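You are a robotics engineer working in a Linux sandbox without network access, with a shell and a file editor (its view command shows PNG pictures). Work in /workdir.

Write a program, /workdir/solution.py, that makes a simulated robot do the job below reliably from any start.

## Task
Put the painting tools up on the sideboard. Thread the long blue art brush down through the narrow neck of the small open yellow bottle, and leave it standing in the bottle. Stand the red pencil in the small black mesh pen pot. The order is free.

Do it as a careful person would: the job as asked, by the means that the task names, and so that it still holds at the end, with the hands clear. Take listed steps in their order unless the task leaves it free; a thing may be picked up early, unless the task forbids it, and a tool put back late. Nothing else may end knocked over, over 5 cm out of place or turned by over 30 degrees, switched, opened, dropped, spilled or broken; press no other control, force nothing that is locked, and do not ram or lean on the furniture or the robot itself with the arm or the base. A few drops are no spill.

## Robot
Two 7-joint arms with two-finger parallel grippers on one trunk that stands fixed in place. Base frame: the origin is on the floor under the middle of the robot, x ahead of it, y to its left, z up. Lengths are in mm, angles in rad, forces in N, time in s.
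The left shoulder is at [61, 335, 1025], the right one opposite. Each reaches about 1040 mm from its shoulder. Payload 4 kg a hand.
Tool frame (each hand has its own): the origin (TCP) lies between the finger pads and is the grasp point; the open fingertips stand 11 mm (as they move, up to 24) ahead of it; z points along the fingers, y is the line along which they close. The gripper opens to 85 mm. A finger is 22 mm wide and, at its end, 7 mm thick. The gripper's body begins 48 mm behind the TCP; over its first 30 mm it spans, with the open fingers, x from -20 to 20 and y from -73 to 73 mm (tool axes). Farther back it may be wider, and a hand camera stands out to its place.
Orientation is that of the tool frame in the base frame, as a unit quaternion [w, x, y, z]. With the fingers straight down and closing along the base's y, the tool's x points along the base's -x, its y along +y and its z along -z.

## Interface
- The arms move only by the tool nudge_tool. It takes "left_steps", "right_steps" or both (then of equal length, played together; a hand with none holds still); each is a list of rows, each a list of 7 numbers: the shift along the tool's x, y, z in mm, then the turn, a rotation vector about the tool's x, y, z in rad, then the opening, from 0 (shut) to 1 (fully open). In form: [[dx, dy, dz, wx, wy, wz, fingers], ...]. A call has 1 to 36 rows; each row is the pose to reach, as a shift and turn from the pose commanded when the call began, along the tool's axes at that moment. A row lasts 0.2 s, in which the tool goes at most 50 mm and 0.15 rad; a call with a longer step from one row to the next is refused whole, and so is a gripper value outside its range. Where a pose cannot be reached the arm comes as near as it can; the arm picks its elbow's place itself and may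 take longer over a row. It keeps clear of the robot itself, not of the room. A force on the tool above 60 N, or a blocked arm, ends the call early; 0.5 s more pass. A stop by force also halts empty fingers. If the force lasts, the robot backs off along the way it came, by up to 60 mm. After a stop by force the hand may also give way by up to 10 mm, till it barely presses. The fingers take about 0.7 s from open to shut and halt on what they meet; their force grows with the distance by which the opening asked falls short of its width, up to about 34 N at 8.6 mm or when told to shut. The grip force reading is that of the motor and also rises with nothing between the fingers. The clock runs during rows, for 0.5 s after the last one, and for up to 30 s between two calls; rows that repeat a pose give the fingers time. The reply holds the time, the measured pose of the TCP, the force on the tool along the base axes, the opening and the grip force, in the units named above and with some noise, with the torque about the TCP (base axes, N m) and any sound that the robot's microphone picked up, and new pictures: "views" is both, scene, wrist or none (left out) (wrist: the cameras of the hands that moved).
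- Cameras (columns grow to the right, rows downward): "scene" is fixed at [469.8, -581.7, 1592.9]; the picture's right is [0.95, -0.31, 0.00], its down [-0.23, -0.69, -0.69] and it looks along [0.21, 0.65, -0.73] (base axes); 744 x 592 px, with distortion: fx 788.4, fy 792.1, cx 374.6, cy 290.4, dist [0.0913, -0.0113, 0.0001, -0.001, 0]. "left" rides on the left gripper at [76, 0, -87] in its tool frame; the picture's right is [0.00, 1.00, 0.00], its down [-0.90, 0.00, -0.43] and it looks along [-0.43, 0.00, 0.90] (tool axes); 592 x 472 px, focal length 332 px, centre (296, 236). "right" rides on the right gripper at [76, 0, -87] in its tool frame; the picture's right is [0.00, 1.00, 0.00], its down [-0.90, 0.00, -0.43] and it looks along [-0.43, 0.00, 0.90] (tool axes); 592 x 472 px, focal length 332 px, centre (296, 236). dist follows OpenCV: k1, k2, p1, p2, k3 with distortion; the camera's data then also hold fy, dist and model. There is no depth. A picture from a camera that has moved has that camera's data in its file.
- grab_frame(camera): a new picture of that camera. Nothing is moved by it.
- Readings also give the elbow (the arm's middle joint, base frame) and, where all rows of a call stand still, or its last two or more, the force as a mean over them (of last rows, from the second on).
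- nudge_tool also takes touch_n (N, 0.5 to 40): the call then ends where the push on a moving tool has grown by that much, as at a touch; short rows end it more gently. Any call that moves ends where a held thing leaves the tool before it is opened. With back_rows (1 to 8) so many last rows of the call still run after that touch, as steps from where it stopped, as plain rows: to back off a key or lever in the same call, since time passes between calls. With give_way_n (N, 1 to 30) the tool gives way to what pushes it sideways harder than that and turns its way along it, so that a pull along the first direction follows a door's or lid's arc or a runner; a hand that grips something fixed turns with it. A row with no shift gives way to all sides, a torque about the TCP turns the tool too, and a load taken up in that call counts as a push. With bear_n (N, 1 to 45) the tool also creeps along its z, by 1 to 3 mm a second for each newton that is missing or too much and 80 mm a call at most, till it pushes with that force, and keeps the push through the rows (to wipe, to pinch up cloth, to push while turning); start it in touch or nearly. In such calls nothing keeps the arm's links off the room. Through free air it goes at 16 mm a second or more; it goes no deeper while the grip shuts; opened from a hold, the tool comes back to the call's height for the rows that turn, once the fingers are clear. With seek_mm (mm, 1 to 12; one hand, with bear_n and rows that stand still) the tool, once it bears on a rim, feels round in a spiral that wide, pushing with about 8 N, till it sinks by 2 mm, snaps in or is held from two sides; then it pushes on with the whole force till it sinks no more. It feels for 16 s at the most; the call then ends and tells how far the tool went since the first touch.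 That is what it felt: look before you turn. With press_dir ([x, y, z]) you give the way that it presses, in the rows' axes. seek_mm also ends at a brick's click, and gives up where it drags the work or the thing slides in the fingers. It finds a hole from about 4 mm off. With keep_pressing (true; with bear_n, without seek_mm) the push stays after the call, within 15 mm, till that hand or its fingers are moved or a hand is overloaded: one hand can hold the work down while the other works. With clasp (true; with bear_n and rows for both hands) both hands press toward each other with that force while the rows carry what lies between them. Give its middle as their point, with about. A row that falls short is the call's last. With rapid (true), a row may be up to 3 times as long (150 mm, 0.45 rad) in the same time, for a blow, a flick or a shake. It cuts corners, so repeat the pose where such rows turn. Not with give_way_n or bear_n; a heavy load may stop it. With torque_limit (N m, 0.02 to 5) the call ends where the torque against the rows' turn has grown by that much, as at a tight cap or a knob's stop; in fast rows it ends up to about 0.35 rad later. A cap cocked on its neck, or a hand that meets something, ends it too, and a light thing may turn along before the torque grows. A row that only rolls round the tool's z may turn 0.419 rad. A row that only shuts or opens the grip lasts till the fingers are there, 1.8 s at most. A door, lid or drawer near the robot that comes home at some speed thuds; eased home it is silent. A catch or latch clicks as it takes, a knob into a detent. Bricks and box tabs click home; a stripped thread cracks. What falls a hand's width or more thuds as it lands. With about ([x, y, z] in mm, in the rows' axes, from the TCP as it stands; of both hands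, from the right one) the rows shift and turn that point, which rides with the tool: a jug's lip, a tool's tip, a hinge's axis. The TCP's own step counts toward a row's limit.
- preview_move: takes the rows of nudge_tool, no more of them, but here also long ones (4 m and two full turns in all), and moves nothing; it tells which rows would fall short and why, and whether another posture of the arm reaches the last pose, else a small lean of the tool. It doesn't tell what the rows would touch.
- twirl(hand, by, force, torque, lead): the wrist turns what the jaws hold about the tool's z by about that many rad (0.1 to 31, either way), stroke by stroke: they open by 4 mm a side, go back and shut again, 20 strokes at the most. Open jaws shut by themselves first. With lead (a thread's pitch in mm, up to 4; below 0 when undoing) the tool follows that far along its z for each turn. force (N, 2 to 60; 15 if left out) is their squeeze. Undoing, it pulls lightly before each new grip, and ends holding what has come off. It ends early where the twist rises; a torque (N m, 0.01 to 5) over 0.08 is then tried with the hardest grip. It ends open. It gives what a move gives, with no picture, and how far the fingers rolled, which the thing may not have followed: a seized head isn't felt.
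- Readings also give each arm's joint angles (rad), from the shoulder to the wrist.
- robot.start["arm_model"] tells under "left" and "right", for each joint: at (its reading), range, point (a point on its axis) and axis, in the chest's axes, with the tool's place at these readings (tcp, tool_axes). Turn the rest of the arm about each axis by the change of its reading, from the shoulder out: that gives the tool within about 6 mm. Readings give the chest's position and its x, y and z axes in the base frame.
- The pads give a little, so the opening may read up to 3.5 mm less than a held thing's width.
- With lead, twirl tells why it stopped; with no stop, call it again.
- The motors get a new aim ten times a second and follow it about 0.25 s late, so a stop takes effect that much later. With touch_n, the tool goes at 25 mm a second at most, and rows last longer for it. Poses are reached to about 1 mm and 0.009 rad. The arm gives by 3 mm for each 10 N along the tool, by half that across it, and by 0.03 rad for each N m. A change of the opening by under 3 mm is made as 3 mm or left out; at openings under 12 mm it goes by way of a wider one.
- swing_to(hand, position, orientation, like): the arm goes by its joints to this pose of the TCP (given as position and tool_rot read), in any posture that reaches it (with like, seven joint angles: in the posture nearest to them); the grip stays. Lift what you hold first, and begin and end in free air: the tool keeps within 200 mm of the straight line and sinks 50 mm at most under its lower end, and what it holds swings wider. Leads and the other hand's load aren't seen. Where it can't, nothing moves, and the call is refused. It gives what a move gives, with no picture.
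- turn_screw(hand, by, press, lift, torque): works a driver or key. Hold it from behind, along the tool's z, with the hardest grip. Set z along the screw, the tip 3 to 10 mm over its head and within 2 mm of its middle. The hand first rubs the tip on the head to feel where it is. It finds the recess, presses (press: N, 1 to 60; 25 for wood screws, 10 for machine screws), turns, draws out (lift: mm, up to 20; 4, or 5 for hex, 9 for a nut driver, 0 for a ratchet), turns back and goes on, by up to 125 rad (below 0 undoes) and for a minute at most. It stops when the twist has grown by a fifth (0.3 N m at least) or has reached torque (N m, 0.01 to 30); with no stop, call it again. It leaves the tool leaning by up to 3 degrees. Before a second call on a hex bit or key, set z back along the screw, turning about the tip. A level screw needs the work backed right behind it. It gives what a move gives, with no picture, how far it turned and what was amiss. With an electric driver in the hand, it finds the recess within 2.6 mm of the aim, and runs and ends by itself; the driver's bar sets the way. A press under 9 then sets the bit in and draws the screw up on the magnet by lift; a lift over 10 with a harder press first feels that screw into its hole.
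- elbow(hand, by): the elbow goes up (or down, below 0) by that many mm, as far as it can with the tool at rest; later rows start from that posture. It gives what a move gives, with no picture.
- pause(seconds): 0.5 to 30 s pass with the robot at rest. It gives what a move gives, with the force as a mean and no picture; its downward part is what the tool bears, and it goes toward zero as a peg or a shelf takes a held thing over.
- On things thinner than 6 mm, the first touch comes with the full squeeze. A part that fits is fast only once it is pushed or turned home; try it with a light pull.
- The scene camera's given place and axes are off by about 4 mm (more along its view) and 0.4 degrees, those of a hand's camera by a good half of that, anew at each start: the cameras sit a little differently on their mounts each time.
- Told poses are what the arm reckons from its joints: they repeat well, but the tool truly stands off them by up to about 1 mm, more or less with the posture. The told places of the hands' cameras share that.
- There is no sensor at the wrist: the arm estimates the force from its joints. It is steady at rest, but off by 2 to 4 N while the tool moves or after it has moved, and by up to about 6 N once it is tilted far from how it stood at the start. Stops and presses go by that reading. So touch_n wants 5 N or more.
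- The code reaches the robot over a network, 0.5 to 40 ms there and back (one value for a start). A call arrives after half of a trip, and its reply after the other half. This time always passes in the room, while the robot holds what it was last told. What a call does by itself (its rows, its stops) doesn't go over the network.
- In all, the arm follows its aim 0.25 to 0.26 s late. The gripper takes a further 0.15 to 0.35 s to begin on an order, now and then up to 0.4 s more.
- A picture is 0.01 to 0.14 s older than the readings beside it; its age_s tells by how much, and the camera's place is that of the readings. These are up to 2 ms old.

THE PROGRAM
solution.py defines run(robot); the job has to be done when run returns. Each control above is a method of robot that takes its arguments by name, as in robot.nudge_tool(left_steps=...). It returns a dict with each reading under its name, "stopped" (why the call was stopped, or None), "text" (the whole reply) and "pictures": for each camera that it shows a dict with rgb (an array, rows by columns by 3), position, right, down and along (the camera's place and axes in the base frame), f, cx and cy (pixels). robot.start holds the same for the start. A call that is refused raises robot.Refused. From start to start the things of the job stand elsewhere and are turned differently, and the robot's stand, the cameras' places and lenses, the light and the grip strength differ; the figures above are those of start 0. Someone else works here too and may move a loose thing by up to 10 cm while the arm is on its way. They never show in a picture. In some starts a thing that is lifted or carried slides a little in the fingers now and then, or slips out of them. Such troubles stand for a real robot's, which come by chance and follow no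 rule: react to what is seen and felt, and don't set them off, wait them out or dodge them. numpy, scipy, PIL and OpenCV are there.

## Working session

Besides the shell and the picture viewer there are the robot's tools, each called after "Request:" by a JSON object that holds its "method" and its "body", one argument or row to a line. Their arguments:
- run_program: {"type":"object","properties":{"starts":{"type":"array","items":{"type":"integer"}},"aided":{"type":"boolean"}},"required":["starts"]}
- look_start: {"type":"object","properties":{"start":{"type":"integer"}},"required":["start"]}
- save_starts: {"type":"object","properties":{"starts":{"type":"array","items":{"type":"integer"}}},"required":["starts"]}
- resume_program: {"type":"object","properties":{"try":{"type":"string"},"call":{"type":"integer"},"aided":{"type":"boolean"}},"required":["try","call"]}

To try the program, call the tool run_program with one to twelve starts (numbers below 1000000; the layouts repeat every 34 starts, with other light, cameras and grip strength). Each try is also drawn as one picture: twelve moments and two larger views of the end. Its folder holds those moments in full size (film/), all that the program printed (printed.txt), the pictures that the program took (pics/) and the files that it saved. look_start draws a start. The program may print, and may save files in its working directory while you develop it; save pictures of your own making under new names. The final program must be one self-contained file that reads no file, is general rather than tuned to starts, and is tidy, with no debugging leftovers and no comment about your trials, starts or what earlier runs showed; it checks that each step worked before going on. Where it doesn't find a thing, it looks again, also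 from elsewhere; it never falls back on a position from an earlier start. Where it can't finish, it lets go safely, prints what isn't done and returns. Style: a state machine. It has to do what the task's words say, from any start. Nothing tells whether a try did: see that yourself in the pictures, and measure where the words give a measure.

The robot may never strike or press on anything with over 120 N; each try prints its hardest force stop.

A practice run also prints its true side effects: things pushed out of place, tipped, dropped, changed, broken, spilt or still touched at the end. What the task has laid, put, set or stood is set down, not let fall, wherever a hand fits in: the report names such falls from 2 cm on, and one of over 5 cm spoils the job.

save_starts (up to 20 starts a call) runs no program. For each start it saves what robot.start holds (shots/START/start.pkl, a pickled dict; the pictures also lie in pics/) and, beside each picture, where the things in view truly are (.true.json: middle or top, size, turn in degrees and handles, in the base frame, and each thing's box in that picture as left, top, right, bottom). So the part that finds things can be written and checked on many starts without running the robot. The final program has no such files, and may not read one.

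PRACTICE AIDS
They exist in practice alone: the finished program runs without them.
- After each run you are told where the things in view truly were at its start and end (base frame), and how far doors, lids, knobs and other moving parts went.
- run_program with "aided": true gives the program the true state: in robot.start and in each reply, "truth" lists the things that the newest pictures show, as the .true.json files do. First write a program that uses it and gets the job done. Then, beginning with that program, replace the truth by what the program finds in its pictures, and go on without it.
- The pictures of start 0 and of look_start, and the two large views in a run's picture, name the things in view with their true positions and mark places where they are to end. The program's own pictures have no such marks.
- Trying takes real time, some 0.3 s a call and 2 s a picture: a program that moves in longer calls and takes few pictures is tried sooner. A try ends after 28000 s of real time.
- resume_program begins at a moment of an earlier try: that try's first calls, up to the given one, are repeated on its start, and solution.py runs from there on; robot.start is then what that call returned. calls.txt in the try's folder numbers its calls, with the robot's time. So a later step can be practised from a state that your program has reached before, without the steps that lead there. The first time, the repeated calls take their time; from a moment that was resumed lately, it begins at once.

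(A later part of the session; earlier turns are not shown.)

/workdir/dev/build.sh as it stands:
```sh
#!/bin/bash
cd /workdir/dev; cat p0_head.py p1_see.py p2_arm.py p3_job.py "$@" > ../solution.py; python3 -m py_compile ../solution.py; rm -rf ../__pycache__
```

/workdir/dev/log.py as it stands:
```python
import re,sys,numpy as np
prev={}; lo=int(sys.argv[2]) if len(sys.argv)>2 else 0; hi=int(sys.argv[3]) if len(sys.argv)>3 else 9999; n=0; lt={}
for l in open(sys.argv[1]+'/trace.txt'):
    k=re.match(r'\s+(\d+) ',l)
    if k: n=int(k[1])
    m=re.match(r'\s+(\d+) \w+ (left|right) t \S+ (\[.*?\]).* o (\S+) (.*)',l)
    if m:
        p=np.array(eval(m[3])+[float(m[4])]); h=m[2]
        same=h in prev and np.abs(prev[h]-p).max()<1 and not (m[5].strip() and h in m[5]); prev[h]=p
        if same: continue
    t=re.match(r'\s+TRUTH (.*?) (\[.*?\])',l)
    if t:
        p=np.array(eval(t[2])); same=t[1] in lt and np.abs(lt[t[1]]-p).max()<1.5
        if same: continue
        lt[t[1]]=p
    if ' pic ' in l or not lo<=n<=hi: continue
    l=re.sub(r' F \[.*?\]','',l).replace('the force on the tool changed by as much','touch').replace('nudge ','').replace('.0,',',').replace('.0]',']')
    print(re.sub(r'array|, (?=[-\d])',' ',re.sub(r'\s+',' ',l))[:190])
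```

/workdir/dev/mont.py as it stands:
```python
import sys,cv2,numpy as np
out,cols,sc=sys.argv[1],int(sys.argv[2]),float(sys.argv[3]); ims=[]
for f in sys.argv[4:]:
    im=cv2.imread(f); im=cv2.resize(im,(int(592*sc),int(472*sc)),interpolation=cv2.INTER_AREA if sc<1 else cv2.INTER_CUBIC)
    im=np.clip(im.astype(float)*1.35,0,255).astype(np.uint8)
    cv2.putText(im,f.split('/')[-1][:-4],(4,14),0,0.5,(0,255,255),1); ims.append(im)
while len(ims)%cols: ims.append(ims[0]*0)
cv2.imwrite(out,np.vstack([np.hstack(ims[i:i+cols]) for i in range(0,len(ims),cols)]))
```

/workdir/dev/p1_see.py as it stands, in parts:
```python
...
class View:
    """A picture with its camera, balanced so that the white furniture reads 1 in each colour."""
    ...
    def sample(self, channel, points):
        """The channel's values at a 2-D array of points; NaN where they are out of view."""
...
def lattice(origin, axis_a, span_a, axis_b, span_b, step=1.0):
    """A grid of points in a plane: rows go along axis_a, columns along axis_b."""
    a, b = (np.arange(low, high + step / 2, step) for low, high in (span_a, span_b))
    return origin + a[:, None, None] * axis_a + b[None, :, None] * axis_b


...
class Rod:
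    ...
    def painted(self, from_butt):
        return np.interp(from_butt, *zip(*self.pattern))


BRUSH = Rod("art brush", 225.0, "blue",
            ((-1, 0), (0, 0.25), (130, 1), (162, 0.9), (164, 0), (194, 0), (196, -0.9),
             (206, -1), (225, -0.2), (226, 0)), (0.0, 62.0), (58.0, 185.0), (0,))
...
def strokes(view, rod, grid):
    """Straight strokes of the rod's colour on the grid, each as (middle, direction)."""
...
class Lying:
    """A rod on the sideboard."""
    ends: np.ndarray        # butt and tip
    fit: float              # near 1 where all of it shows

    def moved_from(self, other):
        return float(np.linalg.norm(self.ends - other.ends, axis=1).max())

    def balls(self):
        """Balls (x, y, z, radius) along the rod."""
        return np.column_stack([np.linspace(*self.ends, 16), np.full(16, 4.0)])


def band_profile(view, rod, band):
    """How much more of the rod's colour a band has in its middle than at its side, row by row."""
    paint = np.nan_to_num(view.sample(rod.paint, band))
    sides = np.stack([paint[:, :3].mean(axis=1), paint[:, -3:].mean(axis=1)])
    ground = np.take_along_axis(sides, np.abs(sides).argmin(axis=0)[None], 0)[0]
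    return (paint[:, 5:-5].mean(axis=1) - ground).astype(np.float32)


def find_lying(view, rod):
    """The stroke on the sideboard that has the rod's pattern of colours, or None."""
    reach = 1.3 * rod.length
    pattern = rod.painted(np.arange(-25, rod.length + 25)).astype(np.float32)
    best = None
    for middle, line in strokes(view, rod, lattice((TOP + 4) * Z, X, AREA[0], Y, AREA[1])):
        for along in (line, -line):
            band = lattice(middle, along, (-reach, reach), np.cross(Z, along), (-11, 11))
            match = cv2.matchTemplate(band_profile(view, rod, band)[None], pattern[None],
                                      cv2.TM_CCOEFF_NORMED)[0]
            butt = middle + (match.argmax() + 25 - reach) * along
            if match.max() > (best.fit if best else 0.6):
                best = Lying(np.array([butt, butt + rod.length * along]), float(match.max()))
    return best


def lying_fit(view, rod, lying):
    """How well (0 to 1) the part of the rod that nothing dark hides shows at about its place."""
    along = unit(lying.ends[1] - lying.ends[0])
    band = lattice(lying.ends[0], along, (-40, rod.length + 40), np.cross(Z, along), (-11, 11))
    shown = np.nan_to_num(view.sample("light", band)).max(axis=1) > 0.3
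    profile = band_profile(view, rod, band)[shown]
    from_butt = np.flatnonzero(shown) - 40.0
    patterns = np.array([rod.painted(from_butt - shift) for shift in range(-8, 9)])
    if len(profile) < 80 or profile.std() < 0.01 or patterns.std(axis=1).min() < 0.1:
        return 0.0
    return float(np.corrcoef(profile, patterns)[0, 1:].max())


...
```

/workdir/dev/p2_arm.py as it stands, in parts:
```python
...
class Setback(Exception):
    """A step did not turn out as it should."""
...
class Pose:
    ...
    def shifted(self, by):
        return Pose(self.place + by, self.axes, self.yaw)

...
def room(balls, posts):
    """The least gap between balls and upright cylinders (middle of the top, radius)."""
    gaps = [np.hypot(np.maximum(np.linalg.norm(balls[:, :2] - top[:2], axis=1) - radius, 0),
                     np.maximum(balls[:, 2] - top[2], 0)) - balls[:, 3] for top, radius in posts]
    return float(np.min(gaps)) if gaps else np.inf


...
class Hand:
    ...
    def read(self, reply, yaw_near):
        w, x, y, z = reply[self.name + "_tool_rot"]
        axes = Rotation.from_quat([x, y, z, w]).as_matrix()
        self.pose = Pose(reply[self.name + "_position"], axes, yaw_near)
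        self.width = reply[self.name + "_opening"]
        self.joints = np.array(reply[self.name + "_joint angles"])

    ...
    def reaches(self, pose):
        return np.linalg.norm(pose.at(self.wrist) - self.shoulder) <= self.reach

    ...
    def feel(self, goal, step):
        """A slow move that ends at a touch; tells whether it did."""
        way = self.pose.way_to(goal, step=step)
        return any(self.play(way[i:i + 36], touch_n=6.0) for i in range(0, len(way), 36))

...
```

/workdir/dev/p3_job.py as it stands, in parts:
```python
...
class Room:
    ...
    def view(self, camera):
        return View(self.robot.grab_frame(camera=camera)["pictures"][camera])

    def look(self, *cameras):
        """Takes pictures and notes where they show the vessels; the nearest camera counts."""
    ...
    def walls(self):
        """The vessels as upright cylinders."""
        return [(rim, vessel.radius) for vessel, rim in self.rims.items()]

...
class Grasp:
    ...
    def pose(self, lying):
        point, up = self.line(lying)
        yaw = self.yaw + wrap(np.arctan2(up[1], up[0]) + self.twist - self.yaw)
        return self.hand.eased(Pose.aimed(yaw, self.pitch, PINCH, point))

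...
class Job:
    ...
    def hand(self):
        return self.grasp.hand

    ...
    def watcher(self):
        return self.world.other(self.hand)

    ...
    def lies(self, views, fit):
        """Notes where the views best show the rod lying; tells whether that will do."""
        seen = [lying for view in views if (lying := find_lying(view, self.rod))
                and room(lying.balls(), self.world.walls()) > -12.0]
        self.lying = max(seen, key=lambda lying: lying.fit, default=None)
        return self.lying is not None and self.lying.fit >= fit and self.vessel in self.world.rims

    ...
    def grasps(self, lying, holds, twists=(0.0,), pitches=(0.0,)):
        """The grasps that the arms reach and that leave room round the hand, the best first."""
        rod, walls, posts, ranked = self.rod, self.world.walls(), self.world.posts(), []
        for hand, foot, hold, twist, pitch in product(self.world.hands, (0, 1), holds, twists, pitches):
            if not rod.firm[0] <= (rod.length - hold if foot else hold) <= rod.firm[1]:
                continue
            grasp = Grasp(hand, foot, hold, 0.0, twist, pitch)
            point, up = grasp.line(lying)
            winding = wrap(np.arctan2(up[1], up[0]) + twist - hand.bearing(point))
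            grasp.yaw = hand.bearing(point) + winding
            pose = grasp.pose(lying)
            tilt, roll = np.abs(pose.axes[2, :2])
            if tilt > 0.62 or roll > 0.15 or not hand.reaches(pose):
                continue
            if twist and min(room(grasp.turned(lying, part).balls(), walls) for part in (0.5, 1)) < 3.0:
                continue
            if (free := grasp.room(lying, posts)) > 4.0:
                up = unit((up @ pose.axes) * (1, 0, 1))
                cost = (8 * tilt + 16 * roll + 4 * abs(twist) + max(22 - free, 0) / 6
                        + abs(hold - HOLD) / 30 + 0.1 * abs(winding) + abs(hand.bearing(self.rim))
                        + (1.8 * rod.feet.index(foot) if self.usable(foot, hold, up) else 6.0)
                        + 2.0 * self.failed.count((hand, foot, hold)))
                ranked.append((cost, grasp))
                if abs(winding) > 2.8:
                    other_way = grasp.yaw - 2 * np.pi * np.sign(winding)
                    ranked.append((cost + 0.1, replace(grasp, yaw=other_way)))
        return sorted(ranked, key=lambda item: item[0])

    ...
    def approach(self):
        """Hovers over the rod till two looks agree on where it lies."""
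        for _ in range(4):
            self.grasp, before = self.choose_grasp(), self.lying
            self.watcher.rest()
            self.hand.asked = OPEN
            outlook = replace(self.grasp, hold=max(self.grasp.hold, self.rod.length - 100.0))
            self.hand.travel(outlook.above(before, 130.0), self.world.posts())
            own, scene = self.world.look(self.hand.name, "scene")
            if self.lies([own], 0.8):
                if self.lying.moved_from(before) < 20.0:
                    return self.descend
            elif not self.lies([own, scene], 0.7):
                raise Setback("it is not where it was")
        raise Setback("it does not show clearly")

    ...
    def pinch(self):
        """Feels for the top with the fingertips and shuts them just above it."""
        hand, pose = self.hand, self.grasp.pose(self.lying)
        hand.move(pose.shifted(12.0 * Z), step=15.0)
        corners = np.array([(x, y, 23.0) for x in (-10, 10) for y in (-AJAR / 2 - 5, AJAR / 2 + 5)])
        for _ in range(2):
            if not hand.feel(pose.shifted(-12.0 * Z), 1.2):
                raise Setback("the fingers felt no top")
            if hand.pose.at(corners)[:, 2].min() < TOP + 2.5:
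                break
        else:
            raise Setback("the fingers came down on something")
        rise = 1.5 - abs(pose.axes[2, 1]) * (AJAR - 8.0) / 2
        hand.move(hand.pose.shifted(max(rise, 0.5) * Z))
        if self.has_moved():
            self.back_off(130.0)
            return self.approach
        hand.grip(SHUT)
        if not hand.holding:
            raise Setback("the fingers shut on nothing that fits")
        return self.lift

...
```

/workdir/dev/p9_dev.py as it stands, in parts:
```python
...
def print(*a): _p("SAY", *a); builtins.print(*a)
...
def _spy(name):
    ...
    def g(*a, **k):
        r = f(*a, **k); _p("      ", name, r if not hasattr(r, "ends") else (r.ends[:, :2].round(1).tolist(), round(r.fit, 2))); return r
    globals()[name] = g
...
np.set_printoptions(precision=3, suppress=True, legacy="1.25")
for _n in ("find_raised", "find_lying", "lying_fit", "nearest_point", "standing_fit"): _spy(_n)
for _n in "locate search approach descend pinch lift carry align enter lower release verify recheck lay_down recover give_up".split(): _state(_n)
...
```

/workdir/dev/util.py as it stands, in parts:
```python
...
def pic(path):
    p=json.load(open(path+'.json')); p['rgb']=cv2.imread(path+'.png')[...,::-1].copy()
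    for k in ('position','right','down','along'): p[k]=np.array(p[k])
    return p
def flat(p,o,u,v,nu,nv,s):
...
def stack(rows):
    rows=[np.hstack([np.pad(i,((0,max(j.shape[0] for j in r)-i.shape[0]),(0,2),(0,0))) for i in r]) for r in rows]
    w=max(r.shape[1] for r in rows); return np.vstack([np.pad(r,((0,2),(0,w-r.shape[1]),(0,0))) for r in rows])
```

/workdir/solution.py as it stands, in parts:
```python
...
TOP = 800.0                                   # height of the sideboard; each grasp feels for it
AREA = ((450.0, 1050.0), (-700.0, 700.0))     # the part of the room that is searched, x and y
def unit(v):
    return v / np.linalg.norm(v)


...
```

Request:
{"method": "run_program", "body": {
  "starts": [9,27,28,41,42,43,44,45],
  "aided": true
}}

```text
start 9: the program ran to its end; ended at 370 s after 239 calls; force stops 0; side effects: pencil was dropped, not set down; brush was dropped, not set down; picture: runs/012_start9/film.png
truly, at the start (base frame, mm): pencil middle [680.0, -170.0, 804.0], turned 0.0 degrees; pen pot middle [750.0, -270.0, 849.0], turned 0.0 degrees; art brush middle [700.0, 120.0, 805.0], turned 0.0 degrees; gum bottle middle [720.0, -30.0, 847.0], turned 0.0 degrees; index card middle [620.0, 250.0, 800.0], turned -86.0 degrees
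truly, at the end (base frame, mm): pencil middle [778.0, -260.0, 888.0], turned -157.0 degrees; pen pot middle [750.0, -270.0, 849.0], turned 0.0 degrees; art brush middle [729.0, -39.0, 913.0], turned -46.0 degrees; gum bottle middle [720.0, -30.0, 847.0], turned 0.0 degrees; index card middle [620.0, 250.0, 800.0], turned -86.0 degrees; rubber stamp middle [640.0, 410.0, 839.0], turned -80.0 degrees; spray bottle trigger middle [844.0, -456.0, 1025.0], turned to -0.0 degrees (shut 0.0, open 20.0); sponge middle [630.0, -450.0, 816.0]
truly, parts that move: spray bottle trigger turns from 0 (shut) to 20 (open) degrees: -0 at the start, -0 to -0 on the way, -0 at the end; top sideboard drawer slides from 0 (shut) to 308 (open) mm: 0 at the start, 0 to 0 on the way, 0 at the end; right sideboard door turns from 0 (shut) to 108 (open) degrees: 0 at the start, 0 to 0 on the way, 0 at the end; middle sideboard drawer slides from 0 (shut) to 308 (open) mm: 0 at the start, 0 to 0 on the way, 0 at the end
The pencil: it left the fingers.
The pencil: it left the fingers.
The art brush: it left the fingers.
Done: the pencil stands in the pen pot.
Done: the art brush stands in the yellow bottle.

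start 27: the program ran to its end; ended at 256 s after 176 calls; force stops 0; side effects: none; picture: runs/012_start27/film.png
truly, at the start (base frame, mm): pencil middle [680.0, -70.0, 804.0], turned 0.0 degrees; pen pot middle [750.0, -170.0, 849.0], turned 0.0 degrees; art brush middle [700.0, 220.0, 805.0], turned 0.0 degrees; gum bottle middle [720.0, 70.0, 847.0], turned 0.0 degrees; index card middle [620.0, 350.0, 800.0], turned -86.0 degrees
truly, at the end (base frame, mm): pencil middle [778.0, -154.0, 888.0], turned -147.0 degrees; pen pot middle [751.0, -170.0, 849.0], turned 0.0 degrees; art brush middle [710.0, 79.0, 913.0], turned 133.0 degrees; gum bottle middle [720.0, 70.0, 847.0], turned 0.0 degrees; spray bottle trigger middle [844.0, -356.0, 1025.0], turned to -0.0 degrees (shut 0.0, open 20.0); sponge middle [630.0, -350.0, 816.0]; index card middle [620.0, 350.0, 800.0], turned -86.0 degrees; rubber stamp middle [640.0, 510.0, 839.0], turned -80.0 degrees; spray bottle middle [850.0, -320.0, 935.0], turned 80.0 degrees
truly, parts that move: spray bottle trigger turns from 0 (shut) to 20 (open) degrees: -0 at the start, -0 to -0 on the way, -0 at the end; top sideboard drawer slides from 0 (shut) to 308 (open) mm: 0 at the start, 0 to 0 on the way, 0 at the end; right sideboard door turns from 0 (shut) to 108 (open) degrees: 0 at the start, 0 to 0 on the way, 0 at the end; middle sideboard drawer slides from 0 (shut) to 308 (open) mm: 0 at the start, 0 to 0 on the way, 0 at the end
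The pencil: it left the fingers.
The art brush: it left the fingers.
The art brush: it left the fingers.
Done: the pencil stands in the pen pot.
Done: the art brush stands in the yellow bottle.

start 28: the program ran to its end; ended at 442 s after 301 calls; force stops 0; side effects: none; picture: runs/012_start28/film.png
truly, at the start (base frame, mm): pencil middle [680.0, -20.0, 804.0], turned 0.0 degrees; pen pot middle [750.0, -120.0, 849.0], turned 0.0 degrees; art brush middle [700.0, 270.0, 805.0], turned 0.0 degrees; gum bottle middle [720.0, 120.0, 847.0], turned 0.0 degrees; index card middle [620.0, 400.0, 800.0], turned -86.0 degrees
truly, at the end (base frame, mm): pencil middle [777.0, -103.0, 889.0], turned 36.0 degrees; pen pot middle [750.0, -120.0, 849.0], turned 0.0 degrees; art brush middle [728.0, 114.0, 916.0], turned -29.0 degrees; gum bottle middle [720.0, 118.0, 847.0], turned 0.0 degrees; spray bottle trigger middle [844.0, -306.0, 1025.0], turned to -0.0 degrees (shut 0.0, open 20.0); sponge middle [630.0, -300.0, 816.0]; index card middle [620.0, 400.0, 800.0], turned -86.0 degrees; spray bottle middle [850.0, -270.0, 935.0], turned 80.0 degrees
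truly, parts that move: spray bottle trigger turns from 0 (shut) to 20 (open) degrees: -0 at the start, -0 to -0 on the way, -0 at the end; top sideboard drawer slides from 0 (shut) to 308 (open) mm: 0 at the start, 0 to 0 on the way, 0 at the end; right sideboard door turns from 0 (shut) to 108 (open) degrees: 0 at the start, 0 to 0 on the way, 0 at the end; middle sideboard drawer slides from 0 (shut) to 308 (open) mm: 0 at the start, 0 to 0 on the way, 0 at the end
The pencil: it left the fingers.
The pencil: it left the fingers.
The pencil: it left the fingers.
The pencil: it left the fingers.
The art brush: it left the fingers.
The art brush: it left the fingers.
Done: the pencil stands in the pen pot.
Done: the art brush stands in the yellow bottle.

start 41: the program ran to its end; ended at 382 s after 259 calls; force stops 0; side effects: none; picture: runs/012_start41/film.png
truly, at the start (base frame, mm): pencil middle [680.0, -120.0, 804.0], turned 0.0 degrees; pen pot middle [750.0, -220.0, 849.0], turned 0.0 degrees; art brush middle [700.0, 170.0, 805.0], turned 0.0 degrees; gum bottle middle [720.0, 20.0, 847.0], turned 0.0 degrees
truly, at the end (base frame, mm): pencil middle [777.0, -205.0, 889.0], turned 31.0 degrees; pen pot middle [750.0, -221.0, 849.0], turned 0.0 degrees; art brush middle [728.0, 12.0, 914.0], turned -39.0 degrees; gum bottle middle [719.0, 21.0, 847.0], turned 0.0 degrees; index card middle [620.0, 300.0, 800.0], turned -86.0 degrees; spray bottle trigger middle [844.0, -406.0, 1025.0], turned to -0.0 degrees (shut 0.0, open 20.0); sponge middle [630.0, -400.0, 816.0]; rubber stamp middle [640.0, 460.0, 839.0], turned -80.0 degrees; spray bottle middle [850.0, -370.0, 935.0], turned 80.0 degrees
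truly, parts that move: spray bottle trigger turns from 0 (shut) to 20 (open) degrees: -0 at the start, -0 to -0 on the way, -0 at the end; top sideboard drawer slides from 0 (shut) to 308 (open) mm: 0 at the start, 0 to 0 on the way, 0 at the end; right sideboard door turns from 0 (shut) to 108 (open) degrees: 0 at the start, 0 to 0 on the way, 0 at the end; middle sideboard drawer slides from 0 (shut) to 308 (open) mm: 0 at the start, 0 to 0 on the way, 0 at the end
The pencil: it left the fingers.
The pencil: it left the fingers.
The pencil: it left the fingers.
The art brush: it left the fingers.
Done: the pencil stands in the pen pot.
Done: the art brush stands in the yellow bottle.

start 42: the program ran to its end; ended at 100 s after 67 calls; force stops 0; side effects: none; picture: runs/012_start42/film.png
truly, at the start (base frame, mm): pencil middle [680.0, -70.0, 804.0], turned 0.0 degrees; pen pot middle [750.0, -170.0, 849.0], turned 0.0 degrees; art brush middle [700.0, 220.0, 805.0], turned 0.0 degrees; gum bottle middle [720.0, 70.0, 847.0], turned 0.0 degrees; sponge middle [630.0, -350.0, 816.0]; index card middle [620.0, 350.0, 800.0], turned -86.0 degrees
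truly, at the end (base frame, mm): pencil middle [747.0, -188.0, 876.0], turned 117.0 degrees; pen pot middle [750.0, -170.0, 849.0], turned 0.0 degrees; art brush middle [707.0, 70.0, 913.0], turned -178.0 degrees; gum bottle middle [721.0, 69.0, 847.0], turned 0.0 degrees; spray bottle trigger middle [844.0, -356.0, 1025.0], turned to -0.0 degrees (shut 0.0, open 20.0); sponge middle [630.0, -350.0, 816.0]; index card middle [620.0, 350.0, 800.0], turned -86.0 degrees; rubber stamp middle [640.0, 510.0, 839.0], turned -80.0 degrees; spray bottle middle [850.0, -320.0, 935.0], turned 80.0 degrees
truly, parts that move: spray bottle trigger turns from 0 (shut) to 20 (open) degrees: -0 at the start, -0 to -0 on the way, -0 at the end; top sideboard drawer slides from 0 (shut) to 308 (open) mm: 0 at the start, 0 to 0 on the way, 0 at the end; right sideboard door turns from 0 (shut) to 108 (open) degrees: 0 at the start, 0 to 0 on the way, 0 at the end; middle sideboard drawer slides from 0 (shut) to 308 (open) mm: 0 at the start, 0 to 0 on the way, 0 at the end
The pencil: it left the fingers.
The art brush: it left the fingers.
Done: the pencil stands in the pen pot.
Done: the art brush stands in the yellow bottle.

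start 43: the program ran to its end; ended at 264 s after 182 calls; force stops 0; side effects: none; picture: runs/012_start43/film.png
truly, at the start (base frame, mm): pencil middle [680.0, -170.0, 804.0], turned 0.0 degrees; pen pot middle [750.0, -270.0, 849.0], turned 0.0 degrees; art brush middle [700.0, 120.0, 805.0], turned 0.0 degrees; gum bottle middle [720.0, -30.0, 847.0], turned 0.0 degrees
truly, at the end (base frame, mm): pencil middle [757.0, -284.0, 875.0], turned 131.0 degrees; pen pot middle [750.0, -270.0, 849.0], turned 0.0 degrees; art brush middle [727.0, -36.0, 916.0], turned -50.0 degrees; gum bottle middle [720.0, -29.0, 847.0], turned 0.0 degrees; index card middle [620.0, 250.0, 800.0], turned -86.0 degrees; rubber stamp middle [640.0, 410.0, 839.0], turned -80.0 degrees; spray bottle trigger middle [844.0, -456.0, 1025.0], turned to -0.0 degrees (shut 0.0, open 20.0); sponge middle [630.0, -450.0, 816.0]
truly, parts that move: spray bottle trigger turns from 0 (shut) to 20 (open) degrees: -0 at the start, -0 to -0 on the way, -0 at the end; top sideboard drawer slides from 0 (shut) to 308 (open) mm: 0 at the start, 0 to 0 on the way, 0 at the end; right sideboard door turns from 0 (shut) to 108 (open) degrees: 0 at the start, 0 to 0 on the way, 0 at the end; middle sideboard drawer slides from 0 (shut) to 308 (open) mm: 0 at the start, 0 to 0 on the way, 0 at the end
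The pencil: it left the fingers.
The art brush: it left the fingers.
Done: the pencil stands in the pen pot.
Done: the art brush stands in the yellow bottle.

start 44: the program ran to its end; ended at 407 s after 270 calls; force stops 0; side effects: pencil was dropped, not set down; brush was dropped, not set down; picture: runs/012_start44/film.png
truly, at the start (base frame, mm): pencil middle [680.0, -120.0, 804.0], turned 0.0 degrees; pen pot middle [750.0, -220.0, 849.0], turned 0.0 degrees; art brush middle [700.0, 170.0, 805.0], turned 0.0 degrees; gum bottle middle [720.0, 20.0, 847.0], turned 0.0 degrees
truly, at the end (base frame, mm): pencil middle [780.0, -210.0, 889.0], turned 24.0 degrees; pen pot middle [751.0, -220.0, 849.0], turned 0.0 degrees; art brush middle [725.0, 16.0, 916.0], turned -36.0 degrees; gum bottle middle [717.0, 21.0, 847.0], turned 0.0 degrees; index card middle [620.0, 300.0, 800.0], turned -86.0 degrees; spray bottle trigger middle [844.0, -406.0, 1025.0], turned to -0.0 degrees (shut 0.0, open 20.0); sponge middle [630.0, -400.0, 816.0]; rubber stamp middle [640.0, 460.0, 839.0], turned -80.0 degrees; spray bottle middle [850.0, -370.0, 935.0], turned 80.0 degrees
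truly, parts that move: spray bottle trigger turns from 0 (shut) to 20 (open) degrees: -0 at the start, -0 to -0 on the way, -0 at the end; top sideboard drawer slides from 0 (shut) to 308 (open) mm: 0 at the start, 0 to 0 on the way, 0 at the end; right sideboard door turns from 0 (shut) to 108 (open) degrees: 0 at the start, 0 to 0 on the way, 0 at the end; middle sideboard drawer slides from 0 (shut) to 308 (open) mm: 0 at the start, 0 to 0 on the way, 0 at the end
The pencil: it left the fingers.
The art brush: it left the fingers.
The art brush: it left the fingers.
Done: the pencil stands in the pen pot.
Done: the art brush stands in the yellow bottle.

start 45: the program ran to its end; ended at 781 s after 468 calls; force stops 0; side effects: none; picture: runs/012_start45/film.png
truly, at the start (base frame, mm): pencil middle [680.0, -220.0, 804.0], turned 0.0 degrees; pen pot middle [750.0, -320.0, 849.0], turned 0.0 degrees; art brush middle [700.0, 70.0, 805.0], turned 0.0 degrees; gum bottle middle [720.0, -80.0, 847.0], turned 0.0 degrees
truly, at the end (base frame, mm): pencil middle [734.0, -321.0, 874.0], turned -1.0 degrees; pen pot middle [750.0, -320.0, 849.0], turned 0.0 degrees; art brush middle [727.0, -87.0, 916.0], turned -31.0 degrees; gum bottle middle [719.0, -79.0, 847.0], turned 0.0 degrees; rubber stamp middle [640.0, 360.0, 839.0], turned -80.0 degrees; index card middle [620.0, 200.0, 800.0], turned -86.0 degrees; spray bottle trigger middle [844.0, -506.0, 1025.0], turned to -0.0 degrees (shut 0.0, open 20.0); sponge middle [630.0, -500.0, 816.0]; ink pad middle [790.0, 360.0, 808.0], turned -90.0 degrees
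truly, parts that move: spray bottle trigger turns from 0 (shut) to 20 (open) degrees: -0 at the start, -0 to -0 on the way, -0 at the end; top sideboard drawer slides from 0 (shut) to 308 (open) mm: 0 at the start, 0 to 0 on the way, 0 at the end; right sideboard door turns from 0 (shut) to 108 (open) degrees: 0 at the start, 0 to 0 on the way, 0 at the end; middle sideboard drawer slides from 0 (shut) to 308 (open) mm: 0 at the start, 0 to 0 on the way, 0 at the end
The pencil: it left the fingers.
The art brush: it left the fingers.
The art brush: it left the fingers.
The art brush: it does not show clearly.
The art brush: it does not show clearly.
The art brush: it does not show clearly.
The art brush: it does not show clearly.
The art brush: it does not show clearly.
The art brush: it does not show clearly.
The art brush: it does not show clearly.
The art brush: it does not show clearly.
The art brush: it does not show clearly.
The art brush: it does not show clearly.
Done: the pencil stands in the pen pot.
Done: the art brush stands in the yellow bottle.
```

```bash
cd /workdir && python3 dev/sum.py runs/012* | cut -c1-900; for s in 9 44 41; do echo == $s; grep -A3 "DROP" runs/012_start$s/trace.txt | grep -v " left t.* o 8[45]\.\| right t.* o 8[45]\." | sed 's/ q \[.*\] F / F /' | cut -c1-200; done
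```

```text
012_start27 PICK car D5 <25 SLIP> rec loc [[855 -74] z[799.0, 809.0]] app des pin lif lay PICK PUT (0.96) PICK <135 SLIP> rec loc [[722 218] z[799.0, 811.0]] app des pin lif car D1 <162 SLIP> rec loc [[710  79] z[802.0, 1024.0]] (1.00) chk (1.00) chk (1.00)
     t 254.1 n 176 elbow 418 334 1120 q5 1.5 [('pen', '79', '[803.0, 973.0]'), ('art', '102', '[802.0, 1024.0]')]
012_start28 PICK car <22 SLIP> rec loc [[677 -31] z[800.0, 808.0]] app des pin lif <44 SLIP> rec loc [[676 -31] z[798.0, 809.0]] app des pin lif <67 SLIP> rec loc [[674 -30] z[798.0, 809.0]] app des pin lif car D3 <94 SLIP> rec loc [[697 -59] z[798.0, 809.0]] app des pin lif PUT (0.96) PICK car D8 <179 SLIP> rec loc [[829 150] z[800.0, 810.0]] app des pin lif <201 SLIP> rec loc [[830 147] z[800.0, 810.0]] app des pin lif lay PICK PUT (1.00) chk (1.00) chk (1.00)
     t 440.9 n 301 elbow 441 351 1157 q5 1.4 [('pen', '84', '[804.0, 974.0]'), ('art', '82', '[804.0, 1028.0]')]
012_start41 PICK car D7 <25 SLIP> rec loc [[ 854 -140] z[798.0, 809.0]] app des pin lif lay <51 SLIP> rec loc [[ 689 -107] z[800.0, 808.0]] app des pin lif <74 SLIP> rec loc [[ 689 -106] z[799.0, 809.0]] app des pin lif PUT (0.92) PICK car D5 <160 SLIP> rec loc [[836  51] z[799.0, 811.0]] app des pin lif lay PICK PUT (1.00) chk (1.00) chk (1.00)
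     t 380.7 n 259 elbow 335 431 1134 q5 1.5 [('pen', '80', '[804.0, 975.0]'), ('art', '75', '[804.0, 1024.0]')]
012_start42 PICK car D11 <25 SLIP> rec loc [[ 747 -188] z[802.0, 951.0]] (0.88) PICK car D14 <53 SLIP> rec loc [[707  70] z[802.0, 1024.0]] (1.00) chk (1.00) chk (1.00)
     t 98.1 n 67 elbow 334 338 1222 q5 0.5 [('pen', '80', '[802.0, 951.0]'), ('art', '102', '[802.0, 1024.0]')]
012_start43 loc app des pin {14 pencil moved [ 83 -32   0]} app des pin app des pin {49 pencil moved [ -2 -18   0]} lif car D3 <57 SLIP> rec loc [[ 757 -284] z[802.0, 948.0]] (0.96) PICK car D8 <84 SLIP> rec loc [[845 -21] z[797.0, 812.0]] app des pin {104 art brush moved [2 9 0]} lif lay PICK PUT (1.00) chk (1.00) chk (1.00)
     t 263.1 n 182 elbow 357 468 1128 q5 1.7 [('pen', '72', '[802.0, 948.0]'), ('art', '85', '[804.0, 1029.0]')]
012_start44 PICK car D7 <25 SLIP> rec loc [[769 -85] z[798.0, 809.0]] app des pin lif lay PICK PUT (0.96) PICK car D4 <141 SLIP> rec loc [[786  75] z[800.0, 810.0]] app des pin lif car D8 <165 SLIP> rec loc [[832  21] z[799.0, 811.0]] app des pin lif lay PICK PUT (1.00) chk (1.00) chk (1.00)
     t 406.1 n 270 elbow 422 411 1129 q5 1.6 [('pen', '99', '[804.0, 975.0]'), ('art', '83', '[804.0, 1028.0]')]
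012_start45 PICK car D13 <25 SLIP> rec loc [[ 734 -321] z[802.0, 947.0]] (0.85) PICK car D1 <55 SLIP> rec loc [[ 660 -122] z[793.0, 814.0]] app des pin lif car D7 <82 SLIP> rec loc [[807 -44] z[796.0, 910.0]] app <113 it does not show clearly.> rec loc app <135 it does not show clearly.> rec loc app <164 it does not show clearly.> rec loc app <191 it does not show clearly.> rec loc app <220 it does not show clearly.> rec loc app <244 it does not show clearly.> rec loc app <273 it does not show clearly.> giv chk (1.00) loc app <305 it does not show clearly.> rec loc app <327 it does not show clearly.> rec loc app <349 it does not show clearly.> rec loc app des pin {368 art brush moved [-1  4  0]} app des pin lif lay PICK PUT (1.00)
     t 781.0 n 468 elbow 338 379 1141 q5 1.7 [('pen', '118', '[802.0, 947.0]'), ('art', '94', '[803.0, 1028.0]')]
012_start9 PICK car D4 <25 SLIP> rec loc [[ 714 -213] z[798.0, 809.0]] app des pin lif car D4 <52 SLIP> rec loc [[ 644 -150] z[799.0, 809.0]] app des pin lif PUT (0.96) PICK car D5 <135 SLIP> rec loc [[825   0] z[800.0, 810.0]] app des pin {155 art brush moved [3 7 0]} lif lay PICK PUT (1.00) chk (1.00) chk (1.00)
     t 369.1 n 239 elbow 381 610 1142 q5 1.7 [('pen', '101', '[803.0, 973.0]'), ('art', '74', '[804.0, 1023.0]')]
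== 9
DROP at row 4
    25 nudge right t 46.6 [705.1, -218.4, 1068.1] F [0.9, -1.1, 0.5] o 0.0  heard: thud
      TRUTH pencil [714.0, -213.0, 804.0] -166.0 36 [798.0, 809.0]
--
DROP at row 4
    52 nudge right t 89.7 [716.9, -247.0, 1079.3] F [1.0, 0.2, -0.4] o 0.0  heard: thud
      TRUTH pencil [644.0, -150.0, 804.0] 73.0 162 [799.0, 809.0]
--
DROP at row 5
    135 nudge left t 212.3 [727.9, 20.8, 1076.5] F [-1.6, 1.4, 1.3] o 0.0  heard: thud
      TRUTH art brush [825.0, 0.0, 805.0] -11.0 0 [800.0, 810.0]
== 44
DROP at row 7
    25 nudge right t 46.7 [723.7, -197.9, 1077.1] F [3.7, 3.4, -0.2] o 0.0  heard: thud
      TRUTH pencil [769.0, -85.0, 804.0] -132.0 126 [798.0, 809.0]
--
DROP at row 4
    141 nudge left t 220.8 [733.8, 83.5, 1072.0] F [-2.0, -1.8, -3.2] o 0.0  heard: thud
      TRUTH art brush [786.0, 75.0, 805.0] -8.0 0 [800.0, 810.0]
--
DROP at row 8
    165 nudge left t 252.8 [715.8, 25.1, 1055.5] F [-4.5, -2.4, -1.1] o 0.0 
      TRUTH art brush [832.0, 21.0, 805.0] -24.0 18 [799.0, 811.0]
== 41
DROP at row 7
    25 nudge right t 46.7 [719.7, -187.6, 1077.2] F [0.2, 0.5, 0.4] o 0.0  heard: thud
      TRUTH pencil [854.0, -140.0, 804.0] -164.0 36 [798.0, 809.0]
--
DROP at row 5
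    160 nudge left t 237.2 [729.9, 76.1, 1076.6] F [-1.9, -0.4, 1.2] o 0.0  heard: thud
      TRUTH art brush [836.0, 51.0, 805.0] -11.0 18 [799.0, 811.0]
```

```bash
cd /workdir && python3 dev/log.py runs/012_start45 82 113 | cut -c1-150; python3 dev/log.py runs/012_start45 352 385 | cut -c1-150; ls runs/012_start45/pics | awk -F_ '$1>90 && $1<125' | grep png | tr '\n' ' '
```

```text
 82 right t 129.8 [701.9 -95.3 1078.5] q [0.3 0.4 -0.1 1.9 -0 -0.2 0.1] el [218 -288 1413] o 0.0 heard: thud 
 TRUTH art brush [807 -44 853] 20.0 118 [796 910] 
SAY The art brush: it left the fingers. 
STATE art brush recover 
 83 right t 131.3 [701.9 -95.3 1078.5] q [0.3 0.4 -0.1 1.9 -0 -0.2 0.1] el [217 -288 1413] o 33.8 
 84 right t 133.1 [630.5 -122.9 1114.7] q [0.3 0.2 -0.1 2 -0 -0.2 0] el [137 -316 1438] o 33.8 
STATE art brush locate 
 85 right t 134.8 [631 -122.8 1115.6] q [0.3 0.2 -0.1 2 -0 -0.2 0] el [137 -316 1438] o 85.1 
 86 swing right t 137.4 [510 -275.2 1159.9] q [0 -0.2 0 2.1 -0.5 0.5 0.6] el [-28 -336 1436] o 85.1 
 standing_fit 0.1111111111111111 
 find_lying ([[694.3 15], [915.4 -26.9]] 0.93) 
 find_lying ([[766.9 -174.5], [901.2 6]] 0.9) 
 find_lying ([[966.5 -8.9], [741.7 -17]] 0.75) 
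STATE art brush approach 
 91 left t 143.1 [817.5 -8.9 950.5] q [0.4 1.1 -0.1 0.4 0.2 1.2 -0.3] el [404 172 1209] o 84.7 
 find_lying ([[830.7 -33], [620.6 -113.3]] 0.84) 
 95 left t 145.7 [815.1 -7.2 1099.3] q [0.5 1 -0.1 0.4 0.2 1.2 -0.3] el [370 182 1267] o 84.7 
 96 swing left t 150.7 [510.4 274.8 1159.9] q [-0 -0.2 0 2.1 -0.5 0.5 0.6] el [-28 335 1436] o 84.7 
 97 right t 155.8 [625 -136.7 996.7] q [0.1 0.5 -0.3 1.5 0.3 0.8 2.3] el [248 -312 1401] o 85.1 
 98 right t 157.8 [657.5 -99.4 953.6] q [0.1 0.7 -0.5 1.3 0.4 1 2.9] el [329 -307 1348] o 85.1 
 find_lying None 
 find_lying None 
 find_lying ([[695.1 14.8], [916.2 -27]] 0.93) 
 102 right t 161.3 [656.2 -99 1100.6] q [0.1 0.6 -0.5 0.9 0.4 1.4 3] el [307 -302 1364] o 85.1 
 103 swing right t 168.7 [510 -275.4 1160] q [-0.1 -0.2 -0 2 -0.5 0.5 0.7] el [-28 -331 1436] o 85.1 
 104 left t 172.4 [818.4 -8 951.9] q [0.4 1.1 -0.1 0.4 0.2 1.2 -0.3] el [403 171 1209] o 84.7 
 find_lying ([[831 -32.9], [621 -113.5]] 0.84) 
 108 left t 175.0 [815.4 -6.8 1099.1] q [0.5 1 -0 0.3 0.2 1.2 -0.3] el [370 180 1266] o 84.7 
 109 swing left t 180.0 [509.9 275 1160.4] q [-0 -0.2 0 2 -0.5 0.5 0.6] el [-28 334 1436] o 84.7 
 110 right t 185.1 [626.6 -137.2 998.5] q [0.1 0.5 -0.3 1.5 0.3 0.8 2.3] el [249 -316 1401] o 85.1 
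 111 right t 187.1 [657 -99.2 952.8] q [0.1 0.7 -0.5 1.3 0.4 1 2.9] el [331 -307 1346] o 85.1 
 find_lying None 
 find_lying None 
 find_lying ([[695 14.8], [916.1 -27]] 0.93) 
SAY The art brush: it does not show clearly. 
STATE art brush recover 
STATE art brush locate 
 standing_fit 0.1111111111111111 
 find_lying ([[695.1 14.9], [916.2 -27.1]] 0.93) 
 find_lying ([[766.6 -174.6], [901.1 5.8]] 0.9) 
 find_lying ([[965.1 -7.9], [740.3 -17.3]] 0.76) 
STATE art brush approach 
 356 left t 624.8 [811 -4.3 953.9] q [0.4 1.1 -0.1 0.4 0.2 1.2 -0.3] el [405 170 1206] o 84.7 
 find_lying ([[696 -86.8], [905.5 -4.7]] 0.93) 
 359 preview right hand would fall short: row 6 7 8 (row 6: the arm would meet the other arm; short by 64.0 mm and 0.087 rad; no clear posture reaches
 361 left t 626.7 [825.4 -30.1 950] q [0.5 1.1 -0 0.4 0.2 1.1 -0.4] el [399 159 1206] o 84.7 
 find_lying ([[691.2 -79.1], [903.9 -5.8]] 0.85) 
STATE art brush descend 
 364 left t 629.0 [824.7 -28.2 867.3] q [0.5 1.2 -0.1 0.4 0.2 1.1 -0.4] el [417 156 1165] o 33.8 
 find_lying ([[692.8 -68.9], [909.3 -7.6]] 0.85) 
 lying_fit 0.899587302314296 
STATE art brush pinch 
 367 left t 630.7 [824.9 -27.7 834.4] q [0.5 1.3 -0.1 0.4 0.2 1 -0.4] el [423 157 1150] o 33.8 
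 TRUTH art brush [801 -24 803] 12.0 162 [792 814] 
 368 left t 633.8 [824.9 -28.1 826.1] q [0.5 1.3 -0.1 0.4 0.2 1 -0.4] el [424 155 1142] o 34.6 stopped in row 13 (left hand): touch as was asked; the 
 TRUTH art brush [800 -20 803] 3.0 144 [792 815] 
 find_lying ([[689.1 -20.7], [914 -12.7]] 0.88) 
 lying_fit 0.6899345552437565 
 372 left t 637.6 [771.1 -15.2 944.6] q [0.5 1 -0.1 0.7 0.2 1 -0.4] el [374 175 1258] o 33.8 
STATE art brush approach 
 373 preview right hand would fall short: row 5 6 7 8 (row 5: the arm would meet the other arm; short by 18.0 mm and 0.017 rad; no clear posture reach
 375 left t 639.8 [823.1 -28 950.8] q [0.5 1.1 -0 0.4 0.2 1.1 -0.4] el [401 158 1201] o 85.1 
 find_lying ([[688.5 -21.4], [913.3 -11.3]] 0.98) 
 378 preview right hand would fall short: row 4 5 6 7 (row 4: the arm would meet the other arm; short by 29.0 mm and 0.035 rad; no clear posture reach
 379 preview right hand would fall short: row 5 6 7 8 (row 5: the arm would meet the other arm; short by 46.0 mm and 0.035 rad; no clear posture reach
 380 preview right hand would fall short: row 6 7 8 9 (row 6: the arm would meet the other arm; short by 60.0 mm and 0.419 rad; no clear posture reach
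 381 preview right hand would fall short: row 5 6 7 8 (row 5: the arm would meet the other arm; short by 40.0 mm and 0.035 rad; no clear posture reach
 383 left t 643.2 [827.7 -15.4 950.5] q [0.5 1.1 0.1 0.4 0.2 1.1 -0.6] el [390 144 1208] o 85.1 
 find_lying ([[688.8 -21.2], [913.6 -11.5]] 0.97) 
STATE art brush descend 
091_right.png 092_scene.png 105_scene.png 106_left.png 107_right.png 110_left.png 111_scene.png 118_right.png 119_scene.png 
```

```bash
cd /workdir && P=runs/012_start45/pics; python3 dev/mont.py /tmp/m.png 2 0.9 $P/105_scene.png $P/106_left.png $P/107_right.png $P/110_left.png
```

```text
(no output)
```

View /tmp/m.png

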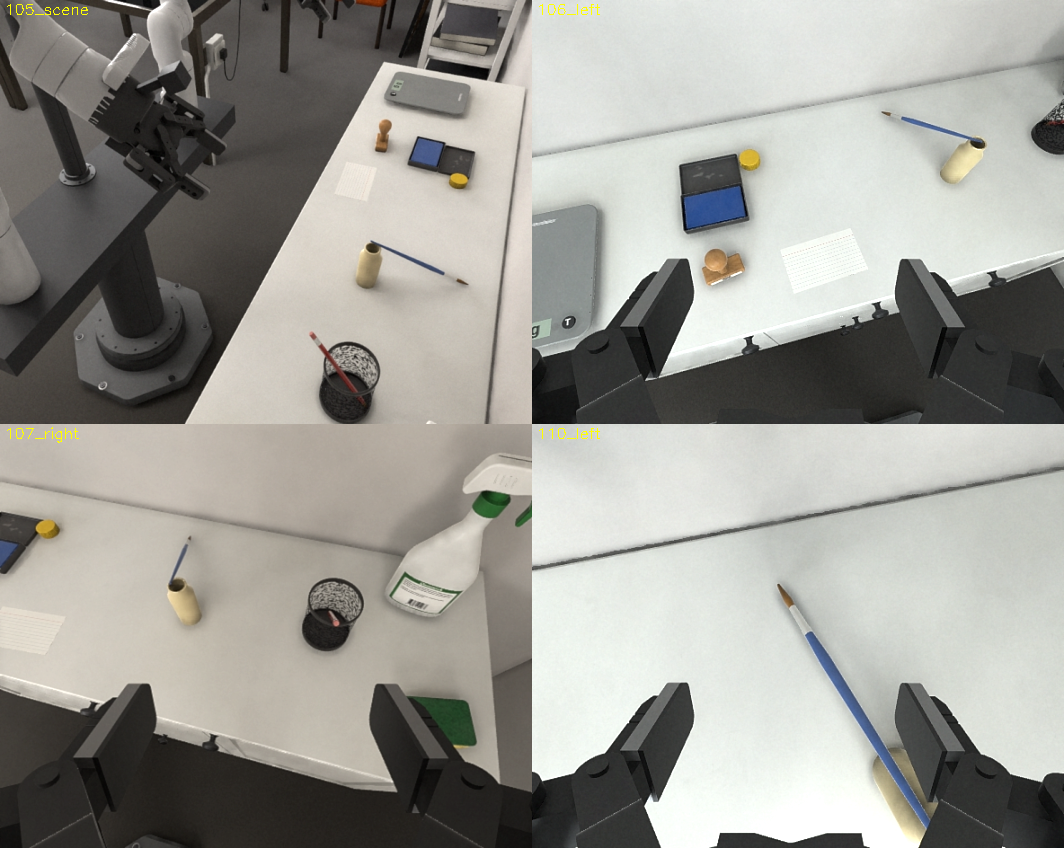

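```bash
cd /workdir/dev && python3 - <<'E'
def sub(f, a, b, n=1):
    s = open(f).read(); assert s.count(a) == n, (f, a, s.count(a)); open(f, 'w').write(s.replace(a, b))
s = open('p1_see.py').read()
a = s.index('def find_lying('); b = s.index('def lying_fit(')
s = s[:a] + '''def place_along(view, rod, middle, line):
    """Where on a line, and which way round, the rod's pattern of colours fits best."""
    reach, found = 1.3 * rod.length, []
    pattern = rod.painted(np.arange(-25, rod.length + 25)).astype(np.float32)
    for along in (line, -line):
        profile, _ = rod_profile(view, rod, middle, along, (-reach, reach))
        match = cv2.matchTemplate(profile[None], pattern[None], cv2.TM_CCOEFF_NORMED)[0]
        butt = middle + (match.argmax() + 25 - reach) * along
        found.append(Lying(np.array([butt, butt + rod.length * along]), float(match.max())))
    return best_of(found)


def best_of(found):
    return max(found, key=lambda lying: lying.fit, default=None)


def find_lying(view, rod):
    """The stroke on the sideboard that has the rod's pattern of colours, or None."""
    grid = lattice((TOP + 4) * Z, X, AREA[0], Y, AREA[1])
    best = best_of([place_along(view, rod, *stroke) for stroke in strokes(view, rod, grid)])
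    return best if best and best.fit > 0.6 else None


def find_propped(sights, rod):
    """Where the rod is if views (view, lying) disagree on it since it is off the top, or None."""
    if len(sights) < 2:
        return None
    places = np.array([view.place for view, _ in sights])
    ends = np.array([lying.ends for _, lying in sights])
    normals = np.array([unit(np.cross(*(pair - place))) for pair, place in zip(ends, places)])
    if np.abs(np.einsum("vk,wek->vwe", normals, ends - ends[0, 0]).T
              - np.einsum("vk,vk->v", normals, places - ends[0, 0])).max() < 25.0:
        return None
    line = np.linalg.svd(normals)[2][2]
    middle = np.linalg.lstsq(np.vstack([normals, line]),
                             [*(normals * places).sum(axis=1), line @ ends.mean(axis=(0, 1))])[0]
    best = best_of([place_along(view, rod, middle, line) for view, _ in sights])
    return best if best.propped and best.ends[:, 2].min() > TOP - 12.0 else None


''' + s[b:]
a = s.index('def band_profile('); b = s.index('def place_along(')
s = s[:a] + '''def rod_profile(view, rod, origin, along, span):
    """For each mm of a line: how much more of the rod's colour it has than its sides, and
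    whether it is in view with nothing dark before it."""
    band = lattice(origin, along, span, unit(np.cross(Z, along)), (-11, 11))
    paint = np.nan_to_num(view.sample(rod.paint, band))
    sides = np.stack([paint[:, :3].mean(axis=1), paint[:, -3:].mean(axis=1)])
    ground = np.take_along_axis(sides, np.abs(sides).argmin(axis=0)[None], 0)[0]
    return (paint[:, 5:-5].mean(axis=1) - ground,
            np.nan_to_num(view.sample("light", band)).max(axis=1) > 0.3)


''' + s[b:]
open('p1_see.py', 'w').write(s)
sub('p1_see.py', '''    band = lattice(lying.ends[0], along, (-40, rod.length + 40), np.cross(Z, along), (-11, 11))
    shown = np.nan_to_num(view.sample("light", band)).max(axis=1) > 0.3
    profile = band_profile(view, rod, band)[shown]
    from_butt = np.flatnonzero(shown) - 40.0
''', '''    profile, shown = rod_profile(view, rod, lying.ends[0], along, (-40, rod.length + 40))
    profile, from_butt = profile[shown], np.flatnonzero(shown) - 40.0
''')
sub('p1_see.py', '''    places = np.array([view.place for view, _ in sights])
    ends = np.array([lying.ends for _, lying in sights])
    normals = np.array([unit(np.cross(*(pair - place))) for pair, place in zip(ends, places)])
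    if np.abs(np.einsum("vk,wek->vwe", normals, ends - ends[0, 0]).T
              - np.einsum("vk,vk->v", normals, places - ends[0, 0])).max() < 25.0:
        return None
    line = np.linalg.svd(normals)[2][2]
    middle = np.linalg.lstsq(np.vstack([normals, line]),
                             [*(normals * places).sum(axis=1), line @ ends.mean(axis=(0, 1))])[0]
''', '''    ends = np.vstack([lying.ends for _, lying in sights])
    normals = np.array([unit(np.cross(*(lying.ends - view.place))) for view, lying in sights])
    offsets = np.sum(normals * ends[::2], axis=1)
    if np.abs(ends @ normals.T - offsets).max() < 25.0:
        return None
    line = np.linalg.svd(normals)[2][2]
    middle = np.linalg.pinv([*normals, line]) @ [*offsets, line @ ends.mean(axis=0)]
''')
sub('p1_see.py', '''    """A rod on the sideboard."""
    ends: np.ndarray        # butt and tip
    fit: float              # near 1 where all of it shows
''', '''    """A rod on the sideboard, flat or propped on a vessel."""
    ends: np.ndarray        # butt and tip
    fit: float              # near 1 where all of it shows

    @property
    def propped(self):
        return self.ends[:, 2].max() > TOP + 50.0
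''')
sub('p2_arm.py', '''    gaps = [np.hypot(np.maximum(np.linalg.norm(balls[:, :2] - top[:2], axis=1) - radius, 0),
                     np.maximum(balls[:, 2] - top[2], 0)) - balls[:, 3] for top, radius in posts]
    return float(np.min(gaps)) if gaps else np.inf
''', '''    least = np.inf
    for top, radius in posts:
        out = np.linalg.norm(balls[:, :2] - top[:2], axis=1) - radius
        over = balls[:, 2] - top[2]
        gaps = np.where((out > 0) & (over > 0), np.hypot(out, over), np.maximum(out, over))
        least = min(least, float((gaps - balls[:, 3]).min()))
    return least
''')
sub('p3_job.py', '''        seen = [lying for view in views if (lying := find_lying(view, self.rod))
                and room(lying.balls(), self.world.walls()) > -12.0]
        self.lying = max(seen, key=lambda lying: lying.fit, default=None)
''', '''        walls = self.world.walls()
        sights = [(view, lying) for view in views if (lying := find_lying(view, self.rod))]
        self.lying = find_propped(sights, self.rod)
        if self.lying is None or abs(room(self.lying.balls(), walls)) > 16.0:
            self.lying = best_of([flat for _, flat in sights if room(flat.balls(), walls) > -16.0])
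''')
sub('p3_job.py', '''            if tilt > 0.62 or roll > 0.15 or not hand.reaches(pose):
                continue
''', '''            up = unit((up @ pose.axes) * (1, 0, 1))
            if max(tilt, abs(up[2])) > 0.62 or roll > 0.15 or not hand.reaches(pose):
                continue
''')
sub('p3_job.py', '''                up = unit((up @ pose.axes) * (1, 0, 1))
                cost =''', '''                cost =''')
sub('p3_job.py', '''            own, scene = self.world.look(self.hand.name, "scene")
            if self.lies([own], 0.8):
                if self.lying.moved_from(before) < 20.0:
                    return self.descend
            elif not self.lies([own, scene], 0.7):
''', '''            views = self.world.look(self.hand.name, self.watcher.name, "scene")
            if self.lies(views if before.propped else views[:1], 0.8):
                if self.lying.moved_from(before) < 20.0:
                    return self.descend
            elif not self.lies(views, 0.7):
''')
sub('p3_job.py', '''            if not hand.feel(pose.shifted(-12.0 * Z), 1.2):
                raise Setback("the fingers felt no top")
''', '''            if not hand.feel(pose.shifted(-12.0 * Z), 1.2):
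                if self.lying.propped:
                    break
                raise Setback("the fingers felt no top")
''')
sub('p9_dev.py', '"find_lying", "lying_fit",', '"find_lying", "find_propped", "lying_fit",')
sub('p9_dev.py', 'r.ends[:, :2].round(1)', 'r.ends[:, :3 if r.propped else 2].round(1)')
E
./build.sh p9_dev.py; python3 - <<'E'
import sys; sys.path.insert(0,'/workdir/dev')
from util import pic
exec(open('/workdir/solution.py').read().split('# ---- DEV ONLY')[0])
P='/workdir/runs/012_start45/pics/'
for names in (['105_scene','106_left','107_right'],['110_left','111_scene','107_right'],['110_left','111_scene'],['106_left','107_right']):
    V=[View(pic(P+n)) for n in names]
    s=[(v,l) for v in V if (l:=find_lying(v,BRUSH))]
    r=find_propped(s,BRUSH); print(r and (r.ends.round(), r.fit, room(r.balls(),[(np.array([720,-80,894.]),21)])))
E
```

```text
(array([[721., -71., 896.],
       [909.,  -7., 789.]]), 0.9793459177017212, -5.901312548259643)
None
None
(array([[714., -71., 903.],
       [902.,  -7., 796.]]), 0.9245718121528625, -2.513070523799911)
```

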